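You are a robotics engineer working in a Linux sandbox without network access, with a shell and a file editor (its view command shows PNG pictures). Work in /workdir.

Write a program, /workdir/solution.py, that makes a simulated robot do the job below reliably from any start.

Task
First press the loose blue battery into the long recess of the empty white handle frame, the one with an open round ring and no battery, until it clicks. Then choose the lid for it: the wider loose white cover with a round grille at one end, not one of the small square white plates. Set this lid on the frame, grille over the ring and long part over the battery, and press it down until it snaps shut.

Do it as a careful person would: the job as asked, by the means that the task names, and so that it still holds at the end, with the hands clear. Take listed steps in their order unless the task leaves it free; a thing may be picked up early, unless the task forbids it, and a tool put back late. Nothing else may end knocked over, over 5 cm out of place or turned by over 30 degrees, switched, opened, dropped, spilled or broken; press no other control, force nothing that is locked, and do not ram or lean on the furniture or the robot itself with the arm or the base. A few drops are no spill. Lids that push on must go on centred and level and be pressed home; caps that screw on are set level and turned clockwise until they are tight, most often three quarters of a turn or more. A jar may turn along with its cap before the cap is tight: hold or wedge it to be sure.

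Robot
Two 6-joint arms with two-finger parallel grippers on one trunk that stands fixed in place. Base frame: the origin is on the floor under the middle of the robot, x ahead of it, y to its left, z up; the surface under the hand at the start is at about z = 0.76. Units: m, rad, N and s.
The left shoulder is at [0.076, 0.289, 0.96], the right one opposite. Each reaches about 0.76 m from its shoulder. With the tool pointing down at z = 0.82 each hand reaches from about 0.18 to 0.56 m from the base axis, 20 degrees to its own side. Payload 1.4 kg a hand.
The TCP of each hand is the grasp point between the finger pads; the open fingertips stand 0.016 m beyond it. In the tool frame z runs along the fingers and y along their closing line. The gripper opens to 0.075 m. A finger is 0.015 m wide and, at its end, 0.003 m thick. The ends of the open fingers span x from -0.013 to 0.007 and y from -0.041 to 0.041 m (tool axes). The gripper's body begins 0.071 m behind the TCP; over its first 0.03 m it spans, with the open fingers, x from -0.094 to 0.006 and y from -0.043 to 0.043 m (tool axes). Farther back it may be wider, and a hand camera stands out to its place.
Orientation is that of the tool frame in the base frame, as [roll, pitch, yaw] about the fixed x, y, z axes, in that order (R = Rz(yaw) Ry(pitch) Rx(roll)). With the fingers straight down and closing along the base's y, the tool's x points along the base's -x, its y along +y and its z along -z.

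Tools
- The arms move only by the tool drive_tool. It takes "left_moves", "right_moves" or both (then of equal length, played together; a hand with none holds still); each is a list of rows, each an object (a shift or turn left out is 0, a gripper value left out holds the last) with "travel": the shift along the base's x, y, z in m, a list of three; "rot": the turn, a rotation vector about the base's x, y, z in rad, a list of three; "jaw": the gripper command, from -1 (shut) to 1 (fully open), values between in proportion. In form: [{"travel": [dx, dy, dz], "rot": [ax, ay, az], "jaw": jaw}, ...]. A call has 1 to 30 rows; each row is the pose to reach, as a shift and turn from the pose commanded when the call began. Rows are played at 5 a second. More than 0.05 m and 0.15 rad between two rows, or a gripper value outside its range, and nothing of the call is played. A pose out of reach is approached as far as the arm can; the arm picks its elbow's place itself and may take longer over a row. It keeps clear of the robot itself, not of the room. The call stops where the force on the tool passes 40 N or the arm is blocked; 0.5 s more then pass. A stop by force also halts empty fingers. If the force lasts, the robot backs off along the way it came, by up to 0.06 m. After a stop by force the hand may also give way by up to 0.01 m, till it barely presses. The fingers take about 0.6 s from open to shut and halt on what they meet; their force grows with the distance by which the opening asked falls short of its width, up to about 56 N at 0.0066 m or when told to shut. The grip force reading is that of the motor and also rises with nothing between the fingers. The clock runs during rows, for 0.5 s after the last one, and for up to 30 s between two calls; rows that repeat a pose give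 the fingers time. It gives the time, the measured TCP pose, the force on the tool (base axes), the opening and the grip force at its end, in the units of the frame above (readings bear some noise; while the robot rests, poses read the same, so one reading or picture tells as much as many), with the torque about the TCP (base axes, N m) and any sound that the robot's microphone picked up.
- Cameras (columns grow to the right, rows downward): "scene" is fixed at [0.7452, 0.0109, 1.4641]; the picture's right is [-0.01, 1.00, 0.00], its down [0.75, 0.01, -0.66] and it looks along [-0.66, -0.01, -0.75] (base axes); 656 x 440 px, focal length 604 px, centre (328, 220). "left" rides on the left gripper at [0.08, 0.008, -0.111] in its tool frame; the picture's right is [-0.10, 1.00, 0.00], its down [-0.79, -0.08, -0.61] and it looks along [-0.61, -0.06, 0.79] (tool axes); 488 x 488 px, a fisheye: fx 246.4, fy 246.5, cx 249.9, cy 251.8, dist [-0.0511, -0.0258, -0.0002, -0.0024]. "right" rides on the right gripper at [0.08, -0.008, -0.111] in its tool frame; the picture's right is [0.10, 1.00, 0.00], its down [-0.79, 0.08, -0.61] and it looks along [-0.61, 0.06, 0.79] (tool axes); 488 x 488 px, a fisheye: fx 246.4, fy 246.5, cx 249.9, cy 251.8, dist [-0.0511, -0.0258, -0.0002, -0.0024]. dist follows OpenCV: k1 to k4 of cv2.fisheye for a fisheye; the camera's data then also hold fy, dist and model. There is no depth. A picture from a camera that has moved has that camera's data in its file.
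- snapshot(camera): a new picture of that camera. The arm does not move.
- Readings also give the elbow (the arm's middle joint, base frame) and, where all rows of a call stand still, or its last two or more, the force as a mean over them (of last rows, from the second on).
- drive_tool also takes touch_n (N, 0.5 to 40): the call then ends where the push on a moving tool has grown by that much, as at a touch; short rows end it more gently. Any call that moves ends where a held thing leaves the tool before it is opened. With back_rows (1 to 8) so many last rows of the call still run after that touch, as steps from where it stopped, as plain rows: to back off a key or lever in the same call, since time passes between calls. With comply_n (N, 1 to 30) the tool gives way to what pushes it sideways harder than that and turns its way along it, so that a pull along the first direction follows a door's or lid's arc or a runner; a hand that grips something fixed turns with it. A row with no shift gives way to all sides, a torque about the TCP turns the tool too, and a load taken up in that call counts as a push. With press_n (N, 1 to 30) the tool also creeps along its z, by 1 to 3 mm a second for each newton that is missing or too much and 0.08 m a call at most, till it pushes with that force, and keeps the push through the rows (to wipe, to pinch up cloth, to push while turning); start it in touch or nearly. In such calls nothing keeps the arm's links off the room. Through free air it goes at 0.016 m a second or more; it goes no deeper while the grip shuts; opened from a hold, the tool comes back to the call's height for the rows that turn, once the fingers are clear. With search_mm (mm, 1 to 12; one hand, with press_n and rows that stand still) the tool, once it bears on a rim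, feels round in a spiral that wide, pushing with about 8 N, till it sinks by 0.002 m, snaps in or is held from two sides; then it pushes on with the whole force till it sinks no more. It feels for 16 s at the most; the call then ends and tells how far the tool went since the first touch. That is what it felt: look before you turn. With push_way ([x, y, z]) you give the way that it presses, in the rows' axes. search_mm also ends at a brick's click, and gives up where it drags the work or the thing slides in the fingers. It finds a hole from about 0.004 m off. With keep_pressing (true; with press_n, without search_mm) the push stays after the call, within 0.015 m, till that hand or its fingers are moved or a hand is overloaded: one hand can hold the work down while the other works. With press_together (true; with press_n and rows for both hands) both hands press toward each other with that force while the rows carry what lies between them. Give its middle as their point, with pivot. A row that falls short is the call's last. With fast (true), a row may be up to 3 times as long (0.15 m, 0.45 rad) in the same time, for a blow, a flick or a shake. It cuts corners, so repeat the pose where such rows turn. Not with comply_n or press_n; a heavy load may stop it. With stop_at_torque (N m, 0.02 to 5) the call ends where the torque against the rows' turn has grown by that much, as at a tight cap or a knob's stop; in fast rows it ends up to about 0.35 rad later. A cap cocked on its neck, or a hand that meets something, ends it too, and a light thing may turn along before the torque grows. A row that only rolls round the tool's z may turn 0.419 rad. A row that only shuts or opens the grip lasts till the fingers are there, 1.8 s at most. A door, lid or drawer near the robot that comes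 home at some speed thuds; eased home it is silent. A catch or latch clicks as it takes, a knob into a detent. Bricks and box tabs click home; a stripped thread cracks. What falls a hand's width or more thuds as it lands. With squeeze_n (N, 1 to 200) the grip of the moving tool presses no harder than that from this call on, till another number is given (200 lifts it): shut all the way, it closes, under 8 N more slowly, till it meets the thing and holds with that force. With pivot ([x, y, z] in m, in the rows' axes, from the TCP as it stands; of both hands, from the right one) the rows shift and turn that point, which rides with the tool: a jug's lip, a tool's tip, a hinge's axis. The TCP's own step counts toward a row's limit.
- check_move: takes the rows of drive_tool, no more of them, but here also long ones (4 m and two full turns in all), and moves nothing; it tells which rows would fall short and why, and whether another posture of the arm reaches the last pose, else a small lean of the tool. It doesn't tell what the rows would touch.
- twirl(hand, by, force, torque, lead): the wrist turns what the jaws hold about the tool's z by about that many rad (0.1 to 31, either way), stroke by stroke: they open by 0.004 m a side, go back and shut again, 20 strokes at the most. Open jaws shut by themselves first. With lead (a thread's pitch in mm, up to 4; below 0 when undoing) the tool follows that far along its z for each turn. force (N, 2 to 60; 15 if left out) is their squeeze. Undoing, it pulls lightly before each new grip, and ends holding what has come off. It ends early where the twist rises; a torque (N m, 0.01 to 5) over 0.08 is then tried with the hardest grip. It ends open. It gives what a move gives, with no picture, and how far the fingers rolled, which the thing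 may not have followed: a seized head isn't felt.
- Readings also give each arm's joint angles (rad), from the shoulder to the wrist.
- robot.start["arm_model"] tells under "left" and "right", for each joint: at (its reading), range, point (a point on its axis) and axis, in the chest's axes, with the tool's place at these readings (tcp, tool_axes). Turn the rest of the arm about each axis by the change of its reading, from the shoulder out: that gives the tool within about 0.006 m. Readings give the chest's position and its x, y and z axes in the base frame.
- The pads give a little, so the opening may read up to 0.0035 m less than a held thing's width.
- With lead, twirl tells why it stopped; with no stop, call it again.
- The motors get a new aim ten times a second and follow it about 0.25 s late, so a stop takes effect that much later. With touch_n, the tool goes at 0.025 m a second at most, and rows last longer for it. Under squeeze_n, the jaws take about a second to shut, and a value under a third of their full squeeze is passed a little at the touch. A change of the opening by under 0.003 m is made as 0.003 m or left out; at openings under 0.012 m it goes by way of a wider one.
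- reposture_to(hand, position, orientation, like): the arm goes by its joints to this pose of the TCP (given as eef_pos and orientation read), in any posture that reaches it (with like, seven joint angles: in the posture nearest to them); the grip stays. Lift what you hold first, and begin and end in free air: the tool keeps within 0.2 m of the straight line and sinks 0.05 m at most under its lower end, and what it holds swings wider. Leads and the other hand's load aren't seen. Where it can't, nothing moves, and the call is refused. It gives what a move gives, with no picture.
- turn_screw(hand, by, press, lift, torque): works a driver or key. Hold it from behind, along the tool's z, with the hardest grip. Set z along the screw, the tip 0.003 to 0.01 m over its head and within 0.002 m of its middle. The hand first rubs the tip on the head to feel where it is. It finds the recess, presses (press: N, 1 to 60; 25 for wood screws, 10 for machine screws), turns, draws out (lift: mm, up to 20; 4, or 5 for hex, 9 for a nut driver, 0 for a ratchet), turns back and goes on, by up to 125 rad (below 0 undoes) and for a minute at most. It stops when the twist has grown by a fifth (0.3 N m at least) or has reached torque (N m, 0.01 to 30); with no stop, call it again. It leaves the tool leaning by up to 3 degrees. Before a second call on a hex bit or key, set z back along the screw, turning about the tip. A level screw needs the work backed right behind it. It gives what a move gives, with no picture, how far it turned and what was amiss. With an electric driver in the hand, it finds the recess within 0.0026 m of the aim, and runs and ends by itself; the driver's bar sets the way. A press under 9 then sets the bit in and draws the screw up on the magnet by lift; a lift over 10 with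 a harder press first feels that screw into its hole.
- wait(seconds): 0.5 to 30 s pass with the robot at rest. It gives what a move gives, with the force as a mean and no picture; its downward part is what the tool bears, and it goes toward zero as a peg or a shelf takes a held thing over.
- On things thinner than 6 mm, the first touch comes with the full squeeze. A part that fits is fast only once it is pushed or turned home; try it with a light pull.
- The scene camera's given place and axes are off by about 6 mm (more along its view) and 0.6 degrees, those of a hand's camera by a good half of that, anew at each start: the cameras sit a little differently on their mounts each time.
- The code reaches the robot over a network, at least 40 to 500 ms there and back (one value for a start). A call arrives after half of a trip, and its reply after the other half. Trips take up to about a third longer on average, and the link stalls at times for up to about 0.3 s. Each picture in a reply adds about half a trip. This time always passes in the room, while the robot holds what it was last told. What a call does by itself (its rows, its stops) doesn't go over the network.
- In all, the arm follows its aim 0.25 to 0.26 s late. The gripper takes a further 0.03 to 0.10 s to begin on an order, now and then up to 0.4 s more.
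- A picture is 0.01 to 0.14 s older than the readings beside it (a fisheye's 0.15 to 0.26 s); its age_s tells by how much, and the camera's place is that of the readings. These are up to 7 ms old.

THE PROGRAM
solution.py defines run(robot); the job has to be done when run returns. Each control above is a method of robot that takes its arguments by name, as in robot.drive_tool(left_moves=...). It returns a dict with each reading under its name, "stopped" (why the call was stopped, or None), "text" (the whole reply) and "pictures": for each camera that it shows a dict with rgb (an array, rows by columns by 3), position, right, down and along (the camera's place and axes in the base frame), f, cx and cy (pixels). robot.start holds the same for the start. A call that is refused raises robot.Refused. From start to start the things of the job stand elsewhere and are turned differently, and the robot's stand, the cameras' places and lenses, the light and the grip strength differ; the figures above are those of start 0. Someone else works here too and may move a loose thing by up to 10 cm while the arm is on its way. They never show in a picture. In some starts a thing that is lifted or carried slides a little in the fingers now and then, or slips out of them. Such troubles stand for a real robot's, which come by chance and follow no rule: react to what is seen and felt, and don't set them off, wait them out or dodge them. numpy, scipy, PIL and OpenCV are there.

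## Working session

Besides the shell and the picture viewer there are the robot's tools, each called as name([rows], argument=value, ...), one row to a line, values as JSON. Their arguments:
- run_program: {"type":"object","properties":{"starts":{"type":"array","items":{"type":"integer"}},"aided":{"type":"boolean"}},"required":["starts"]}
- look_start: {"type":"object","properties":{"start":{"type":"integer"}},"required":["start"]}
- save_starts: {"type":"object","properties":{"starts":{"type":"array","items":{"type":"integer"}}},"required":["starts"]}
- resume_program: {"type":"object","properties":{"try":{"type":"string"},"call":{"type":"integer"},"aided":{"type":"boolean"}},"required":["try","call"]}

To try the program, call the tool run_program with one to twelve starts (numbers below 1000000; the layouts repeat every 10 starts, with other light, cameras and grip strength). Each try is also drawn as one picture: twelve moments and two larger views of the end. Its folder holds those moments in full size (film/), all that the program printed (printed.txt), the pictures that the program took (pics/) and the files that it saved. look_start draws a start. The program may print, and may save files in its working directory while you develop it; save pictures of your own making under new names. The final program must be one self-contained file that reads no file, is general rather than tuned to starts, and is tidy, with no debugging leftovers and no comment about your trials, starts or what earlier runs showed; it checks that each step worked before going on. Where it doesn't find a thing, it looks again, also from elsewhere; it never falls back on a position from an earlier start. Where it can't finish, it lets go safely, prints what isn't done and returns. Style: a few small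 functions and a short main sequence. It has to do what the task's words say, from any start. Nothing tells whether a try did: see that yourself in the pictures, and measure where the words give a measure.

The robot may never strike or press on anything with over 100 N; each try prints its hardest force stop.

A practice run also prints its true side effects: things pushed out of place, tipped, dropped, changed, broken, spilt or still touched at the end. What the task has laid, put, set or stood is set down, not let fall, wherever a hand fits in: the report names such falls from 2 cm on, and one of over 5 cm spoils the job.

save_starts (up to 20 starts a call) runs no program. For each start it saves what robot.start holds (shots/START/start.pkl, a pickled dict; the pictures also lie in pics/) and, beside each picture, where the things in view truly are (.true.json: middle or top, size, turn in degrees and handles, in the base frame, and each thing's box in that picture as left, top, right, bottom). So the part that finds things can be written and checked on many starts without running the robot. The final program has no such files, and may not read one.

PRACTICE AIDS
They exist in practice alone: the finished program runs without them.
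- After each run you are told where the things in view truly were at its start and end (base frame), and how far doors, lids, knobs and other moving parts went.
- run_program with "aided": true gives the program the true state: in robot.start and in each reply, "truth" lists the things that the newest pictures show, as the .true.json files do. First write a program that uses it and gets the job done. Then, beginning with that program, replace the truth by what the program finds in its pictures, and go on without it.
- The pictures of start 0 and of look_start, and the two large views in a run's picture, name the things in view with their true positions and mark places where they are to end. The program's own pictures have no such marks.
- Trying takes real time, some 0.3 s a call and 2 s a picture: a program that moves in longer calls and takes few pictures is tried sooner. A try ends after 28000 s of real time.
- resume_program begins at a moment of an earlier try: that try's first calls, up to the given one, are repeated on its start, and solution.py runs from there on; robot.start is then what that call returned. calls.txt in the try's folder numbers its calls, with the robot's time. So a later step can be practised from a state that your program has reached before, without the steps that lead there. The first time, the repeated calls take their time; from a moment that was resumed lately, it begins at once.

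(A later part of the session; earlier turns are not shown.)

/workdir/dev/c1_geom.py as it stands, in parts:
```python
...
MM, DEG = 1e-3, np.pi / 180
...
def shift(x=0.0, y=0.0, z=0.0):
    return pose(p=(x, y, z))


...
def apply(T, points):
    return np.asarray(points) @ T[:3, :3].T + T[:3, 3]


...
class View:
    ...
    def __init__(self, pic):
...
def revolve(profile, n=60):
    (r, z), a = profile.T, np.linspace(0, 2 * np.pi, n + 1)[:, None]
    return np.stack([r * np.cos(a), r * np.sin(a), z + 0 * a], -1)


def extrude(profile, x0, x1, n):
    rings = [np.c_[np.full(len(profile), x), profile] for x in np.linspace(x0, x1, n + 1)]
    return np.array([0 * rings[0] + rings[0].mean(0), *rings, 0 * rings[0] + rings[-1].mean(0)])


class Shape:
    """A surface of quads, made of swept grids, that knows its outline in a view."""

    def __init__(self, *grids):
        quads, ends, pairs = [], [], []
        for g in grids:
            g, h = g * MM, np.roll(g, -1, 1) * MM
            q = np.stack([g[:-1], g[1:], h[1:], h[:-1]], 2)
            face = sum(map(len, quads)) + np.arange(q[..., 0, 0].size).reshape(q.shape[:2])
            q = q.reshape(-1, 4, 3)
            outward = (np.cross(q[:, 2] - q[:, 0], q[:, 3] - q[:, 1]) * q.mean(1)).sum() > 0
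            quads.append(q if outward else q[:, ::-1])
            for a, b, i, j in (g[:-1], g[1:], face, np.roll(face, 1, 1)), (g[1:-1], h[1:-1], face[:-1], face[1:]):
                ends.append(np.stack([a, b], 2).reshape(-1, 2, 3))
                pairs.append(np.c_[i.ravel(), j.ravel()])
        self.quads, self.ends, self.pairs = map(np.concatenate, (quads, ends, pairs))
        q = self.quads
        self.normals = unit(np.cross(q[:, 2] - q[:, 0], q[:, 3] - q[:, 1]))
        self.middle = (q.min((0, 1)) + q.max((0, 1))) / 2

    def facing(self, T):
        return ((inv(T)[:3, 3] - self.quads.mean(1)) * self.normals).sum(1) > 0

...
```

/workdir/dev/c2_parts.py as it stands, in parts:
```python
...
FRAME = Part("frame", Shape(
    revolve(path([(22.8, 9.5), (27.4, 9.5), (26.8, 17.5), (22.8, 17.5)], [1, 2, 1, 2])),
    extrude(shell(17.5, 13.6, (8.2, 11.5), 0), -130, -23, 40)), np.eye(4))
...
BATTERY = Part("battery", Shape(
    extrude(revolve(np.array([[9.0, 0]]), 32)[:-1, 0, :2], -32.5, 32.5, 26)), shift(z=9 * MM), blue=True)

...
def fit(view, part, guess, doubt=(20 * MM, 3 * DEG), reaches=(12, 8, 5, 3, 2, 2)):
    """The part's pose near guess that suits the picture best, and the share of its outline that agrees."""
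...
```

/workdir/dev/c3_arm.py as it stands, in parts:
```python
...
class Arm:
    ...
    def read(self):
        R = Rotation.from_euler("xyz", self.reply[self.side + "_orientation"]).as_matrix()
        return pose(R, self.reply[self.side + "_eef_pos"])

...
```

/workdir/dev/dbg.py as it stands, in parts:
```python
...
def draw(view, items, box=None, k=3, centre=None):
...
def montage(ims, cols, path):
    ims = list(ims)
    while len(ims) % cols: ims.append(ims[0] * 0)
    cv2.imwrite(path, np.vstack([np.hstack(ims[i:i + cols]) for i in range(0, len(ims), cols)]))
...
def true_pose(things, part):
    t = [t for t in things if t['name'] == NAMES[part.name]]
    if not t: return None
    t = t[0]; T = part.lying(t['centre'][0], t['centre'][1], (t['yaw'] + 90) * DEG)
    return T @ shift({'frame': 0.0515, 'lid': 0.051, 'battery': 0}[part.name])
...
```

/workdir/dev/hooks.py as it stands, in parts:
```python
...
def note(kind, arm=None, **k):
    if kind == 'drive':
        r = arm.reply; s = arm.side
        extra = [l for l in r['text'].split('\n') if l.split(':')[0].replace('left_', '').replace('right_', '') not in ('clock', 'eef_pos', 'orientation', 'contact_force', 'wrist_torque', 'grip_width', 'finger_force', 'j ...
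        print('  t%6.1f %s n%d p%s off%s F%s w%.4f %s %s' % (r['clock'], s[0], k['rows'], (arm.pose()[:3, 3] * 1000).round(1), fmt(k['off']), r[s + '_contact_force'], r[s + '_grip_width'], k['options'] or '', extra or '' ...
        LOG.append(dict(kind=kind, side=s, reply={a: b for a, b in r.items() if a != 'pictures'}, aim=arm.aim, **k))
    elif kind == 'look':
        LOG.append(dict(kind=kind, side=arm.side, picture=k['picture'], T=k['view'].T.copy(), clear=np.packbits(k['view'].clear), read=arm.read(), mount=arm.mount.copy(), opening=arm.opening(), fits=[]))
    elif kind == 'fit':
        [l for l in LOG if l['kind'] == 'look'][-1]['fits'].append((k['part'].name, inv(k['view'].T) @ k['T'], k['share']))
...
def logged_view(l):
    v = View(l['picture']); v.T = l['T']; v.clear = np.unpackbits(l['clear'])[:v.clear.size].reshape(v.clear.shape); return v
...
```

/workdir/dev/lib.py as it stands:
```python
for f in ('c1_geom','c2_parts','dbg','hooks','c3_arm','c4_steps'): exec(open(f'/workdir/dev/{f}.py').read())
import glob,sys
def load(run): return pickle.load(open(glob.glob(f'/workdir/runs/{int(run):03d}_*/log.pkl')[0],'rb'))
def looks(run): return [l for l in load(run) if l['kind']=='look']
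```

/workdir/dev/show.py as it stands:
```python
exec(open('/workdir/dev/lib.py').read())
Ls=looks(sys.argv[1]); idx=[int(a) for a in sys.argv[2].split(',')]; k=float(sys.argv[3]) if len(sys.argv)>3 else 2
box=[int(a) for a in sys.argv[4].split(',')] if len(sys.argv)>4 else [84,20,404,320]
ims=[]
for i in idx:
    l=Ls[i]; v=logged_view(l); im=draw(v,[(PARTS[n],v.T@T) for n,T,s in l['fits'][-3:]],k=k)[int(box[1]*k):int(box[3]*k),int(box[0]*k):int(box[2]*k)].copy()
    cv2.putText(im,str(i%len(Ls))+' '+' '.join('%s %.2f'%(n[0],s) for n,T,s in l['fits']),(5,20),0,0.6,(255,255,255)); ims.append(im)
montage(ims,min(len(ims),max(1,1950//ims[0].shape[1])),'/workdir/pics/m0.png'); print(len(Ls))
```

run_program(starts=[4], aided=true)

```text
start 4: the program ran to its end; ended at 52 s after 45 calls; force stops 0; side effects: frame is still touched; cell s1 is still touched; picture: runs/007_start4/film.png
truly, at the start (base frame, m): handle frame middle [0.255, 0.049, 0.771], turned 83.0 degrees; rear shell middle [0.387, -0.2, 0.779], turned 90.0 degrees; battery cell middle [0.335, 0.17, 0.769], turned 90.0 degrees; screw tray middle [0.619, 0.028, 0.773], turned 94.0 degrees; screw tray middle [0.638, 0.115, 0.773], turned 96.0 degrees
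truly, at the end (base frame, m): handle frame middle [0.253, 0.048, 0.77], turned 84.0 degrees; battery cell middle [0.286, 0.044, 0.78], turned 83.0 degrees; rear shell middle [0.387, -0.2, 0.779], turned 90.0 degrees; screw tray middle [0.619, 0.028, 0.773], turned 94.0 degrees; screw tray middle [0.638, 0.115, 0.773], turned 96.0 degrees; fan rotor middle [0.588, -0.422, 0.793], turned to 0.0 degrees (shut 0.0, open 360.0); motor housing middle [0.588, -0.422, 0.773], turned -135.0 degrees; driver bit middle [0.623, 0.315, 0.778], turned to 0.0 degrees (shut 0.0, open 360.0)
truly, parts that move: fan rotor turns from 0 (shut) to 360 (open) degrees: 0 at the start, 0 to 0 on the way, 0 at the end; vane wheel turns from 0 (shut) to 360 (open) degrees: 0 at the start, 0 to 0 on the way, 0 at the end; fan button slides from 0 (shut) to 1 (open) mm: -0 at the start, -0 to -0 on the way, -0 at the end; driver lever turns from 0 (shut) to 7 (open) degrees: -0 at the start, -0 to -0 on the way, -0 at the end; driver bit turns from 0 (shut) to 360 (open) degrees: 0 at the start, 0 to 0 on the way, 0 at the end
.2   5.5   0.6 deg]
   rel 0.89 [   2.9    0.4   10.7 mm |   0.3   3.8  -0.5 deg]
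   TRUTH [('hand', [0.254, 0.049, 0.77], 83.0, 0), ('batt', [0.286, 0.045, 0.783], 83.0, 1), ('rear', [0.387, -0.2, 0.779], 90.0, 6)]
  t  43.6 l n6 p[287.3  43.5 789.6] off[   3.4   -3.6   16.5 mm |  -0.9  -0.2  -0.1 deg] F[0.6, 0.2, 8.5] w0.0170  ['left_mean force: [1.31, 0.49, 8.2]', 'right_mean force: [0.65, 0.09, 0.33]']
   inhand 1.03 [   2.9   -0.3    9.1 mm |  -0.2   6.1   0.3 deg]
   rel 0.90 [  -1.5    0.4    9.9 mm |   0.3   4.3  -0.2 deg]
   TRUTH [('hand', [0.254, 0.048, 0.771], 84.0, 0), ('batt', [0.286, 0.045, 0.78], 83.0, 7), ('rear', [0.387, -0.2, 0.779], 90.0, 6)]
  t  45.5 l n6 p[287.2  43.3 789.2] off[   3.2   -3.8   20.1 mm |  -1.0  -0.2  -0.1 deg] F[1.1, 1.1, 9.7] w0.0170  ['left_mean force: [0.35, 1.04, 10.28]', 'right_mean force: [0.49, 0.18, 0.5]']
   inhand 1.02 [   3.6   -0.1    7.8 mm |  -0.3   7.2   0.3 deg]
   rel 0.90 [  -2.3    0.6   11.0 mm |   0.3   5.5  -0.2 deg]
   TRUTH [('hand', [0.254, 0.048, 0.771], 84.0, 0), ('batt', [0.286, 0.045, 0.78], 83.0, 8), ('rear', [0.387, -0.2, 0.779], 90.0, 6)]
  t  47.5 l n6 p[286.9  43.2 789.1] off[   2.9   -3.9   24.0 mm |  -1.0  -0.1  -0.1 deg] F[0.8, 1.0, 12.6] w0.0170  ['left_mean force: [0.42, 1.24, 12.1]', 'right_mean force: [0.45, -0.16, 0.4]']
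   inhand 1.02 [   3.8   -0.0    7.2 mm |  -0.3   7.7   0.2 deg]
   rel 0.88 [  -2.5    0.7   11.5 mm |   0.3   6.1  -0.1 deg]
   TRUTH [('hand', [0.254, 0.048, 0.771], 84.0, 0), ('batt', [0.286, 0.045, 0.78], 83.0, 8), ('rear', [0.387, -0.2, 0.779], 90.0, 6)]
  t  49.5 l n6 p[286.7  43.  788.8] off[   2.7   -4.1   27.7 mm |  -1.1  -0.1  -0.1 deg] F[-0.6, 2.2, 13.9] w0.0170  ['left_mean force: [0.26, 1.61, 14.51]', 'right_mean force: [0.44, 0.0, 0.14]']
   inhand 1.00 [   4.0   -0.0    7.0 mm |  -0.3   8.0   0.2 deg]
   rel 0.89 [  -2.6    0.7   11.7 mm |   0.2   6.4  -0.1 deg]
   TRUTH [('hand', [0.253, 0.048, 0.77], 84.0, 0), ('batt', [0.286, 0.045, 0.78], 83.0, 8), ('rear', [0.387, -0.2, 0.779], 90.0, 6)]
  t  51.5 l n6 p[286.7  43.1 788.4] off[   2.7   -4.0   31.3 mm |  -1.2   0.0  -0.1 deg] F[-0.6, 2.2, 16.6] w0.0170  ['left_mean force: [-1.24, 2.25, 16.57]', 'right_mean force: [0.32, 0.11, 0.39]']
   inhand 1.02 [   4.0   -0.0    7.0 mm |  -0.3   8.1   0.2 deg]
   rel 0.89 [  -2.5    0.7   11.5 mm |   0.1   6.7  -0.2 deg]
   TRUTH [('hand', [0.253, 0.048, 0.77], 84.0, 0), ('batt', [0.286, 0.044, 0.78], 83.0, 8), ('rear', [0.387, -0.2, 0.779], 90.0, 6)]
```

```bash
cd /workdir; sed -i "s/'chest position', 'chest axes') and/'chest position', 'chest axes', 'mean force') and/" dev/hooks.py; cut -c1-150 runs/007_start4/printed.txt | sed "s/\['left_mean.*//; s/('rear.*//" | head -52; python3 dev/show.py 7 3,5,8,12,14,-1 2.5 120,30,380,290
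```

```text
True [ 0.08139766  0.00922415 -0.1116126 ]
  t   3.2 r n9 p[ 270.2 -360.5  949.7] off[   0.2   -0.5   -0.3 mm |  -0.2   0.3  -0.4 deg] F[0.9, 0.6, 0.3] w0.0751  
   sight frame 0.95 [  -0.0    0.2    3.0 mm |   1.6   0.1  -0.0 deg] moved[  10.9    0.4    0.0 mm |   0.0   0.0   1.2 deg]
  t   5.6 l n8 p[347.4 164.1 844.7] off[   1.1   -2.7    2.7 mm |  -0.3  -0.5   0.2 deg] F[-0.1, -0.4, 2.4] w0.0751  
   sight battery 1.00 [   0.0    0.0  -12.1 mm |  -0.2   1.2   0.0 deg] moved[  12.3    5.2    0.0 mm |   0.0   0.0   1.7 deg]
  t   9.1 l n14 p[337.8 172.  803.2] off[   2.9   -1.3    4.9 mm |  -0.3  -0.3  -0.1 deg] F[0.4, 2.1, 1.5] w0.0751  
   sight battery 0.97 [   0.0    0.0    1.5 mm |   0.3   2.9  -0.0 deg] moved[  -2.3   -1.1    0.0 mm |   0.0   0.0  -0.6 deg]
  t  10.9 l n4 p[335.5 172.5 801.1] off[   3.1   -0.9    5.1 mm |  -0.7  -0.5  -0.1 deg] F[-1.2, 0.5, 0.7] w0.0400  
  t  13.5 l n10 p[335.9 171.2 793. ] off[   3.5   -1.0    4.7 mm |  -1.0  -0.7  -0.2 deg] F[0.9, 0.4, 1.7] w0.0400  
   sight battery 0.98 [   0.0    0.0    0.3 mm |   0.0   0.1  -0.0 deg] moved[  -2.0    0.5    0.0 mm |   0.0   0.0  -0.1 deg]
  t  16.2 l n10 p[333.2 172.4 782.5] off[   3.0   -0.4    6.1 mm |  -0.8  -0.8   0.3 deg] F[0.1, 0.1, 1.8] w0.0400  
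  t  17.9 l n4 p[333.  172.5 781.7] off[   3.9   -1.2    4.8 mm |  -0.7  -0.5  -0.1 deg] F[0.0, 1.1, 1.4] w0.0170  
  t  19.9 l n6 p[328.7 173.8 812.4] off[  -0.4    0.1   -4.5 mm |  -0.2   0.7  -0.2 deg] F[0.3, 0.0, -2.6] w0.0170  
   inhand 0.90 [  -0.7   -0.3   12.5 mm |   0.0   1.1   0.5 deg]
   TRUTH [('hand', [0.255, 0.049, 0.771], 83.0, 0), ('batt', [0.331, 0.172, 0.799], 90.0, 2), 
  t  21.8 l n6 p[296.3  42.3 816.2] off[   1.0   -0.7    2.2 mm |  -0.7  -0.2  -0.7 deg] F[-4.7, 3.2, -0.8] w0.0170  
   inhand 0.92 [  -0.8   -0.2   12.1 mm |   0.0   1.1   0.3 deg]
   sight frame 0.88 [   0.4   -0.3   -3.0 mm |  -2.2  -2.4  -0.0 deg] moved[  -8.8    1.1    0.0 mm |   0.0   0.0   0.0 deg]
  t  24.9 l n11 p[287.7  43.3 802. ] off[   4.2   -3.0    4.7 mm |  -0.7  -0.4  -0.6 deg] F[0.4, -0.3, 1.2] w0.0170  
   inhand 0.94 [  -0.5   -0.2   12.0 mm |  -0.0   1.2   0.4 deg]
   frame 0.90 [   0.4   -0.6    0.8 mm |  -0.1  -0.1  -0.2 deg]
   rel [   0.6    0.2   17.6 mm |   0.4   0.2  -0.3 deg]
   TRUTH [('hand', [0.255, 0.049, 0.771], 83.0, 0), ('batt', [0.286, 0.045, 0.788], 83.0, 4), 
  t  27.9 l n11 p[285.8  45.5 799.1] off[   2.0   -0.9    6.9 mm |  -1.1  -0.2   0.1 deg] F[0.2, 0.5, 2.5] w0.0170  
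   inhand 0.94 [  -0.5   -0.2   11.9 mm |  -0.0   1.4   0.4 deg]
   frame 0.88 [  -0.2   -0.4    0.1 mm |  -0.1  -0.1  -0.0 deg]
   rel [  -0.9    1.7   15.4 mm |  -0.1   0.3   0.3 deg]
   TRUTH [('hand', [0.255, 0.049, 0.771], 83.0, 0), ('batt', [0.285, 0.047, 0.786], 84.0, 4), 
  t  30.9 l n11 p[287.4  42.4 799. ] off[   3.6   -4.0    6.9 mm |  -1.1  -0.2  -0.1 deg] F[0.7, -1.2, 3.1] w0.0170  
   inhand 0.92 [  -0.5   -0.2   12.0 mm |  -0.0   1.6   0.4 deg]
   frame 0.86 [  -0.2   -0.4   -0.3 mm |  -0.1  -0.1  -0.0 deg]
   rel [   1.0   -1.2   15.7 mm |  -0.1   0.3   0.0 deg]
   TRUTH [('hand', [0.255, 0.049, 0.771], 83.0, 0), ('batt', [0.287, 0.044, 0.786], 84.0, 5), 
  t  33.8 l n11 p[287.2  45.  799.7] off[   3.5   -1.4    7.6 mm |  -0.9  -0.6  -0.3 deg] F[1.3, 0.1, 2.4] w0.0170  
   inhand 0.92 [  -0.4   -0.2   11.8 mm |  -0.0   1.6   0.5 deg]
   frame 0.89 [   0.2    0.2    0.3 mm |  -0.1   0.0   0.0 deg]
   rel [   0.1    0.7   16.1 mm |   0.1  -0.3  -0.2 deg]
   TRUTH [('hand', [0.255, 0.049, 0.771], 83.0, 0), ('batt', [0.286, 0.046, 0.786], 83.0, 5), 
  t  35.8 l n6 p[286.9  44.6 799.1] off[   3.0   -2.5   10.0 mm |  -1.0  -0.3  -0.1 deg] F[0.2, 0.2, 5.0] w0.0170  
   inhand 0.94 [  -0.4   -0.2   11.8 mm |  -0.1   1.6   0.4 deg]
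   rel 0.89 [   0.0    0.7   16.0 mm |   0.2  -0.3  -0.2 deg]
   TRUTH [('hand', [0.255, 0.049, 0.771], 83.0, 0), ('batt', [0.286, 0.046, 0.786], 83.0, 5), 
  t  37.7 l n6 p[286.8  44.3 798.6] off[   2.9   -2.8   13.5 mm |  -0.9  -0.2  -0.1 deg] F[-0.3, 1.5, 5.2] w0.0170  
   inhand 0.94 [  -0.4   -0.2   11.8 mm |  -0.1   1.7   0.5 deg]
   rel 0.89 [   0.1    0.7   15.7 mm |   0.2  -0.1  -0.2 deg]
   TRUTH [('hand', [0.255, 0.049, 0.77], 83.0, 0), ('batt', [0.286, 0.046, 0.786], 83.0, 5), 
  t  39.7 l n6 p[286.7  44.2 797.1] off[   2.8   -2.9   16.0 mm |  -0.9  -0.2  -0.1 deg] F[-1.9, 3.1, 7.7] w0.0170  
   inhand 0.89 [  -1.0   -0.2   12.1 mm |  -0.1   2.6   0.4 deg]
   rel 0.88 [   1.0    0.6   14.5 mm |   0.2   0.9  -0.2 deg]
   TRUTH [('hand', [0.254, 0.049, 0.77], 83.0, 0), ('batt', [0.286, 0.045, 0.786], 83.0, 3), 
  t  41.6 l n6 p[287.   44.  794.1] off[   3.1   -3.1   17.0 mm |  -0.9  -0.1  -0.1 deg] F[1.4, 0.5, 8.4] w0.0170  
   inhand 0.83 [  -2.1   -0.4   12.8 mm |  -0.2   5.5   0.6 deg]
23
```

View /workdir/pics/m0.png

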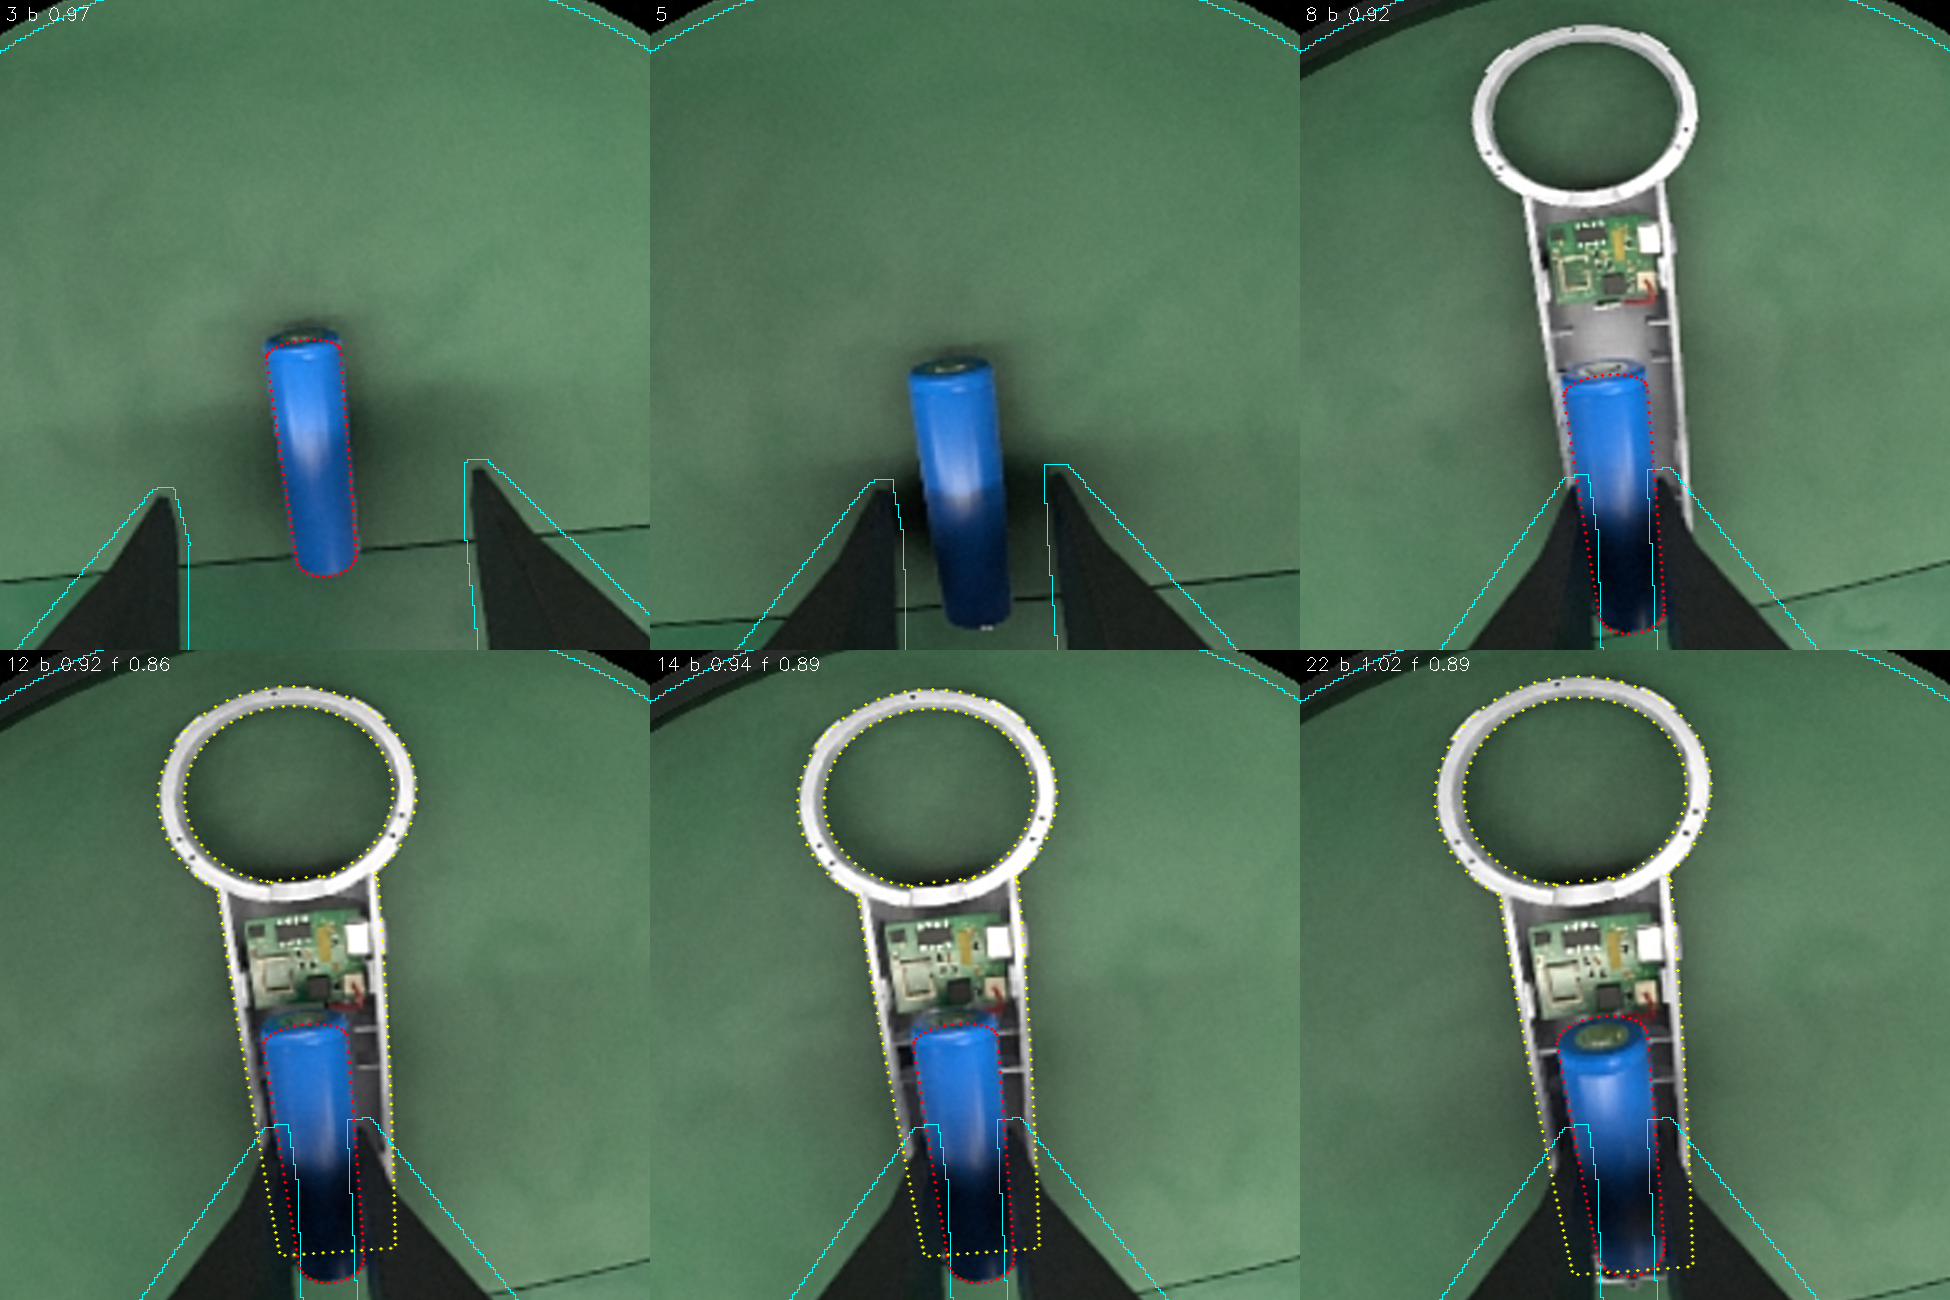

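```bash
cd /workdir; python3 - <<'EOF'
import re
s=open('dev/c1_geom.py').read()
s=s.replace('''    def __init__(self, *grids):
        quads''','''    def __init__(self, *grids, bare_ends=False):
        quads''')
s=s.replace('''        self.middle = (q.min''','''        self.shown = ~(bare_ends & (abs(self.normals[:, 0]) > 0.9))
        self.middle = (q.min''')
s=s.replace("return ((inv(T)[:3, 3] - self.quads.mean(1)) * self.normals).sum(1) > 0","return self.shown & (((inv(T)[:3, 3] - self.quads.mean(1)) * self.normals).sum(1) > 0)")
open('dev/c1_geom.py','w').write(s)
s=open('dev/c2_parts.py').read()
s=s.replace("-32.5, 32.5, 26)), shift","-32.5, 32.5, 26), bare_ends=True), shift")
open('dev/c2_parts.py','w').write(s)
EOF
cat > dev/t9.py <<'EOF'
exec(open('/workdir/dev/lib.py').read())
LG=load(7); th=None; ims=[]
for r_,l_ in ((9,32.5),(9,32),(8.8,32)):
  BATTERY.shape=Shape(extrude(revolve(np.array([[r_, 0]]), 32)[:-1, 0, :2], -l_, l_, 26), bare_ends=True); print(r_,l_)
  for l in LG:
    if l['kind']=='drive': th=l['reply'].get('truth'); continue
    f={n:T for n,T,s in l['fits']}
    if 'battery' not in f or 'frame' not in f: continue
    v=logged_view(l); B,sh=fit(v,BATTERY,v.T@f['battery']@shift(-0.002),(5*MM,5*DEG),(5,3,3,2,2))
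    rel=inv(v.T@f['frame'])@B
    t={x['name']:x for x in th}; F=true_pose(th,FRAME); tb=apply(inv(F),t['battery cell']['centre'])*1000
    if len(ims)<13 and r_==9 and l_==32.5: ims.append(draw(v,[(BATTERY,B)],(300,620),4))
    if l is LG[-1] or len(ims)%1==0: print('%.2f'%sh,(rel[:3,3]*1000).round(1),'pitch %.1f'%(np.arcsin(rel[2,0])/DEG),' truth',tb.round(1),t['battery cell']['tilt'])
montage(ims[::2][:6],6,'pics/m0.png')
EOF
python3 dev/t9.py | awk 'NR%2==1'
```

```text
9 32.5
0.76 [-84.4  -1.8  27.6] pitch 0.5  truth [-81.5  -1.7  26. ] 4
0.74 [-85.3  -0.8  28.3] pitch 1.5  truth [-82.6  -0.8  26. ] 5
0.74 [-85.3  -0.8  27.9] pitch 1.2  truth [-82.6  -0.8  26. ] 5
0.77 [-87.4  -0.5  24.2] pitch -4.5  truth [-83.7   0.1  23. ] 1
0.98 [-82.5  -0.7  23.9] pitch -4.9  truth [-83.6  -0.4  20. ] 8
0.96 [-82.4  -0.8  24. ] pitch -5.1  truth [-84.6  -0.5  20. ] 8
9 32
0.76 [-84.8  -1.8  27.8] pitch 0.5  truth [-81.5  -1.7  26. ] 4
0.76 [-85.8  -0.8  28.4] pitch 1.3  truth [-82.6  -0.8  26. ] 5
0.76 [-85.8  -0.8  28. ] pitch 1.0  truth [-82.6  -0.8  26. ] 5
0.75 [-88.5  -0.5  23.9] pitch -5.1  truth [-83.7   0.1  23. ] 1
0.96 [-82.2  -0.8  24.3] pitch -4.2  truth [-83.6  -0.4  20. ] 8
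0.96 [-82.2  -0.8  24.4] pitch -4.5  truth [-84.6  -0.5  20. ] 8
8.8 32
0.74 [-84.   -1.9  29.3] pitch -0.8  truth [-81.5  -1.7  26. ] 4
0.74 [-85.1  -0.9  29.9] pitch -0.1  truth [-82.6  -0.8  26. ] 5
0.74 [-85.1  -0.9  29.4] pitch -0.3  truth [-82.6  -0.8  26. ] 5
0.74 [-88.2  -0.6  25.2] pitch -6.7  truth [-83.7   0.1  23. ] 1
0.98 [-81.1  -0.9  26. ] pitch -5.1  truth [-83.6  -0.4  20. ] 8
0.96 [-81.1  -1.   26.1] pitch -5.4  truth [-84.6  -0.5  20. ] 8
```

View /workdir/pics/m0.png

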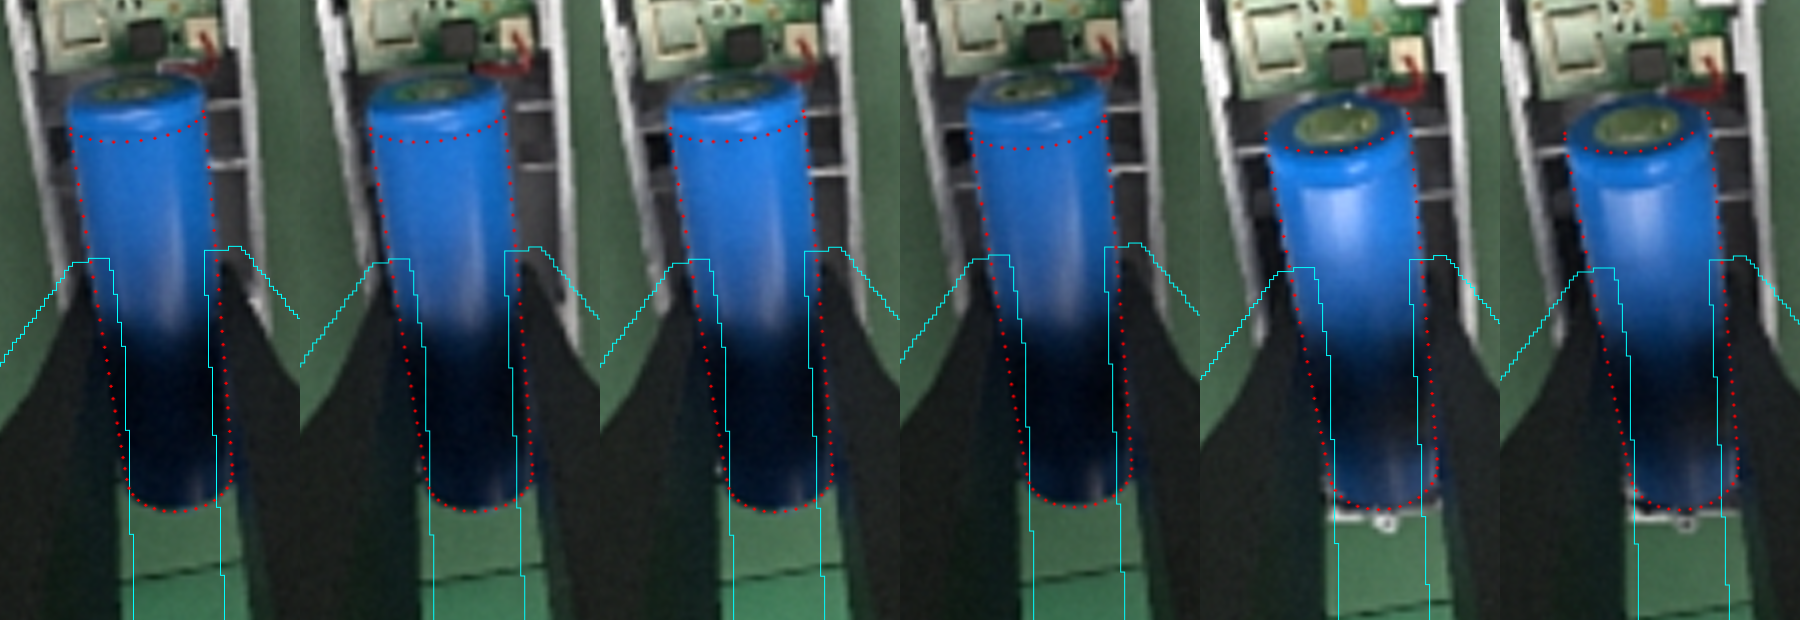

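```bash
cd /workdir; ls; ls dev runs; cat dev/mk.sh; cat dev/c1_geom.py
```

```text
__pycache__
dev
pics
runs
shots
solution.py
start0
dev:
a.npy
base.py
c1_geom.py
c2_parts.py
c3_arm.py
c4_steps.py
dbg.py
e1.py
e2.py
e3.py
e4.py
frame_fit.pkl
hooks.py
kin.py
lib.py
lid_fit.pkl
mk.sh
models.py
plot.py
show.py
t1.py
t2.py
t3.py
t4.py
t5.py
t6.py
t7.py
t8.py
t9.py
vis.py

runs:
002_start4
003_start3
004_start8
005_start3
006_start3
007_start4
#!/bin/bash
cd /workdir/dev; cat c1_geom.py c2_parts.py dbg.py hooks.py c3_arm.py c4_steps.py "$@" > ../solution.py; python3 -m py_compile ../solution.py
import cv2
import numpy as np
from numpy.linalg import inv, norm
from scipy.ndimage import map_coordinates
from scipy.spatial.transform import Rotation

MM, DEG = 1e-3, np.pi / 180
TABLE = 0.76
WORK_AREA = (0.12, 0.62), (-0.44, 0.44)


# ---------------------------------------------------------------- poses (4 x 4 matrices)

def pose(R=np.eye(3), p=(0, 0, 0)):
    T = np.eye(4)
    T[:3, :3], T[:3, 3] = R, p
    return T


def turn(w):
    return cv2.Rodrigues(np.array(w, float))[0]


def shift(x=0.0, y=0.0, z=0.0):
    return pose(p=(x, y, z))


def spin(x=0.0, y=0.0, z=0.0):
    return pose(turn((x, y, z)))


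def apply(T, points):
    return np.asarray(points) @ T[:3, :3].T + T[:3, 3]


def gap(A, B):
    """Shift and rotation vector that lead from pose A to pose B."""
    return np.r_[B[:3, 3] - A[:3, 3], Rotation.from_matrix(B[:3, :3] @ A[:3, :3].T).as_rotvec()]


def heading(T):
    return np.arctan2(T[1, 0], T[0, 0])


def unit(v):
    return v / (norm(v, axis=-1, keepdims=True) + 1e-12)


DOWN = spin(y=np.pi)


# ---------------------------------------------------------------- pictures

def sample(image, uv):
    return map_coordinates(image, [uv[..., 1], uv[..., 0]], order=1)


class View:
    """A picture with its lens and the camera's pose T."""

    def __init__(self, pic):
        self.rgb = pic["rgb"].astype(np.float32)
        axes = np.array([pic["right"], pic["down"], pic["along"]]).T
        self.T = pose(Rotation.from_matrix(axes).as_matrix(), pic["position"])
        self.f, self.c = np.array([pic["f"], pic.get("fy", pic["f"])]), np.array([pic["cx"], pic["cy"]])
        self.lens = [*pic["dist"][::-1], 1] if pic.get("model") == "fisheye" else None
        r, g, b = cv2.split(self.rgb)
        self.light, self.green, self.blue = (r + g + b) / 3, g - (r + b) / 2, b - (r + g) / 2
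        self.clear = np.ones(r.shape, np.uint8)
        if self.lens:
            v, u = np.indices(r.shape)
            self.clear[np.hypot(u - self.c[0], v - self.c[1]) > 0.975 * self.f[0]] = 0

    def project(self, P):
        r = np.hypot(P[..., 0], P[..., 1]) + 1e-12
        if self.lens:
            angle = np.minimum(np.arctan2(r, P[..., 2]), 1.35)
            d = angle * np.polyval(self.lens, angle ** 2)
        else:
            d = r / np.maximum(P[..., 2], 0.01)
        return P[..., :2] * (d / r)[..., None] * self.f + self.c

    def rays(self, uv):
        m = (uv - self.c) / self.f
        angle = d = norm(m, axis=-1, keepdims=True) + 1e-12
        for _ in range(10):
            angle = d / np.polyval(self.lens, angle ** 2) if self.lens else np.arctan(d)
        return np.concatenate([m * np.sin(angle) / d, np.cos(angle)], -1)


# ---------------------------------------------------------------- shapes of the parts (built in mm)

def path(corners, steps):
    """A closed outline through the corners, each side cut into so many steps."""
    corners = np.array(corners, float)
    return np.concatenate([np.linspace(a, b, n, endpoint=False)
                           for a, b, n in zip(corners, np.roll(corners, -1, 0), steps)])


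def revolve(profile, n=60):
    (r, z), a = profile.T, np.linspace(0, 2 * np.pi, n + 1)[:, None]
    return np.stack([r * np.cos(a), r * np.sin(a), z + 0 * a], -1)


def extrude(profile, x0, x1, n):
    rings = [np.c_[np.full(len(profile), x), profile] for x in np.linspace(x0, x1, n + 1)]
    return np.array([0 * rings[0] + rings[0].mean(0), *rings, 0 * rings[0] + rings[-1].mean(0)])


class Shape:
    """A surface of quads, made of swept grids, that knows its outline in a view."""

    def __init__(self, *grids, bare_ends=False):
        quads, ends, pairs = [], [], []
        for g in grids:
            g, h = g * MM, np.roll(g, -1, 1) * MM
            q = np.stack([g[:-1], g[1:], h[1:], h[:-1]], 2)
            face = sum(map(len, quads)) + np.arange(q[..., 0, 0].size).reshape(q.shape[:2])
            q = q.reshape(-1, 4, 3)
            outward = (np.cross(q[:, 2] - q[:, 0], q[:, 3] - q[:, 1]) * q.mean(1)).sum() > 0
            quads.append(q if outward else q[:, ::-1])
            for a, b, i, j in (g[:-1], g[1:], face, np.roll(face, 1, 1)), (g[1:-1], h[1:-1], face[:-1], face[1:]):
                ends.append(np.stack([a, b], 2).reshape(-1, 2, 3))
                pairs.append(np.c_[i.ravel(), j.ravel()])
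        self.quads, self.ends, self.pairs = map(np.concatenate, (quads, ends, pairs))
        q = self.quads
        self.normals = unit(np.cross(q[:, 2] - q[:, 0], q[:, 3] - q[:, 1]))
        self.shown = ~(bare_ends & (abs(self.normals[:, 0]) > 0.9))
        self.middle = (q.min((0, 1)) + q.max((0, 1))) / 2

    def facing(self, T):
        return self.shown & (((inv(T)[:3, 3] - self.quads.mean(1)) * self.normals).sum(1) > 0)

    def mask(self, view, T, zoom=1):
        return paint(view.project(apply(T, self.quads[self.facing(T)])) * zoom, np.multiply(view.clear.shape, zoom))

    def outline(self, view, T):
        """Points of the outline: on the shape, in the picture, their outward normals and weights."""
        sides = self.facing(T)[self.pairs]
        rim = np.flatnonzero(sides[:, 0] != sides[:, 1])
        P = self.ends[rim].mean(1)
        uv = view.project(apply(T, P))
        along = np.diff(view.project(apply(T, self.ends[rim])), axis=1)[:, 0]
        n = unit(along[:, ::-1] * [1, -1])
        out = view.project(apply(T, P + MM * self.normals[self.pairs[rim]].sum(1))) - uv
        n *= np.sign((n * out).sum(1))[:, None]
        inside = self.mask(view, T, 2)
        free = sample(inside, 2 * (uv + 1.2 * n)) + sample(inside, 2 * (uv + 3.5 * n)) == 0
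        self.rim = rim[free]  # DEV
        return P[free], uv[free], n[free], np.minimum(norm(along[free], axis=1) / 5, 1)


def paint(polygons, size):
    mask = np.zeros(size, np.uint8)
    for corners in np.round(polygons * 16).astype(np.int32):
        cv2.fillConvexPoly(mask, corners, 1, shift=4)
    return mask
```

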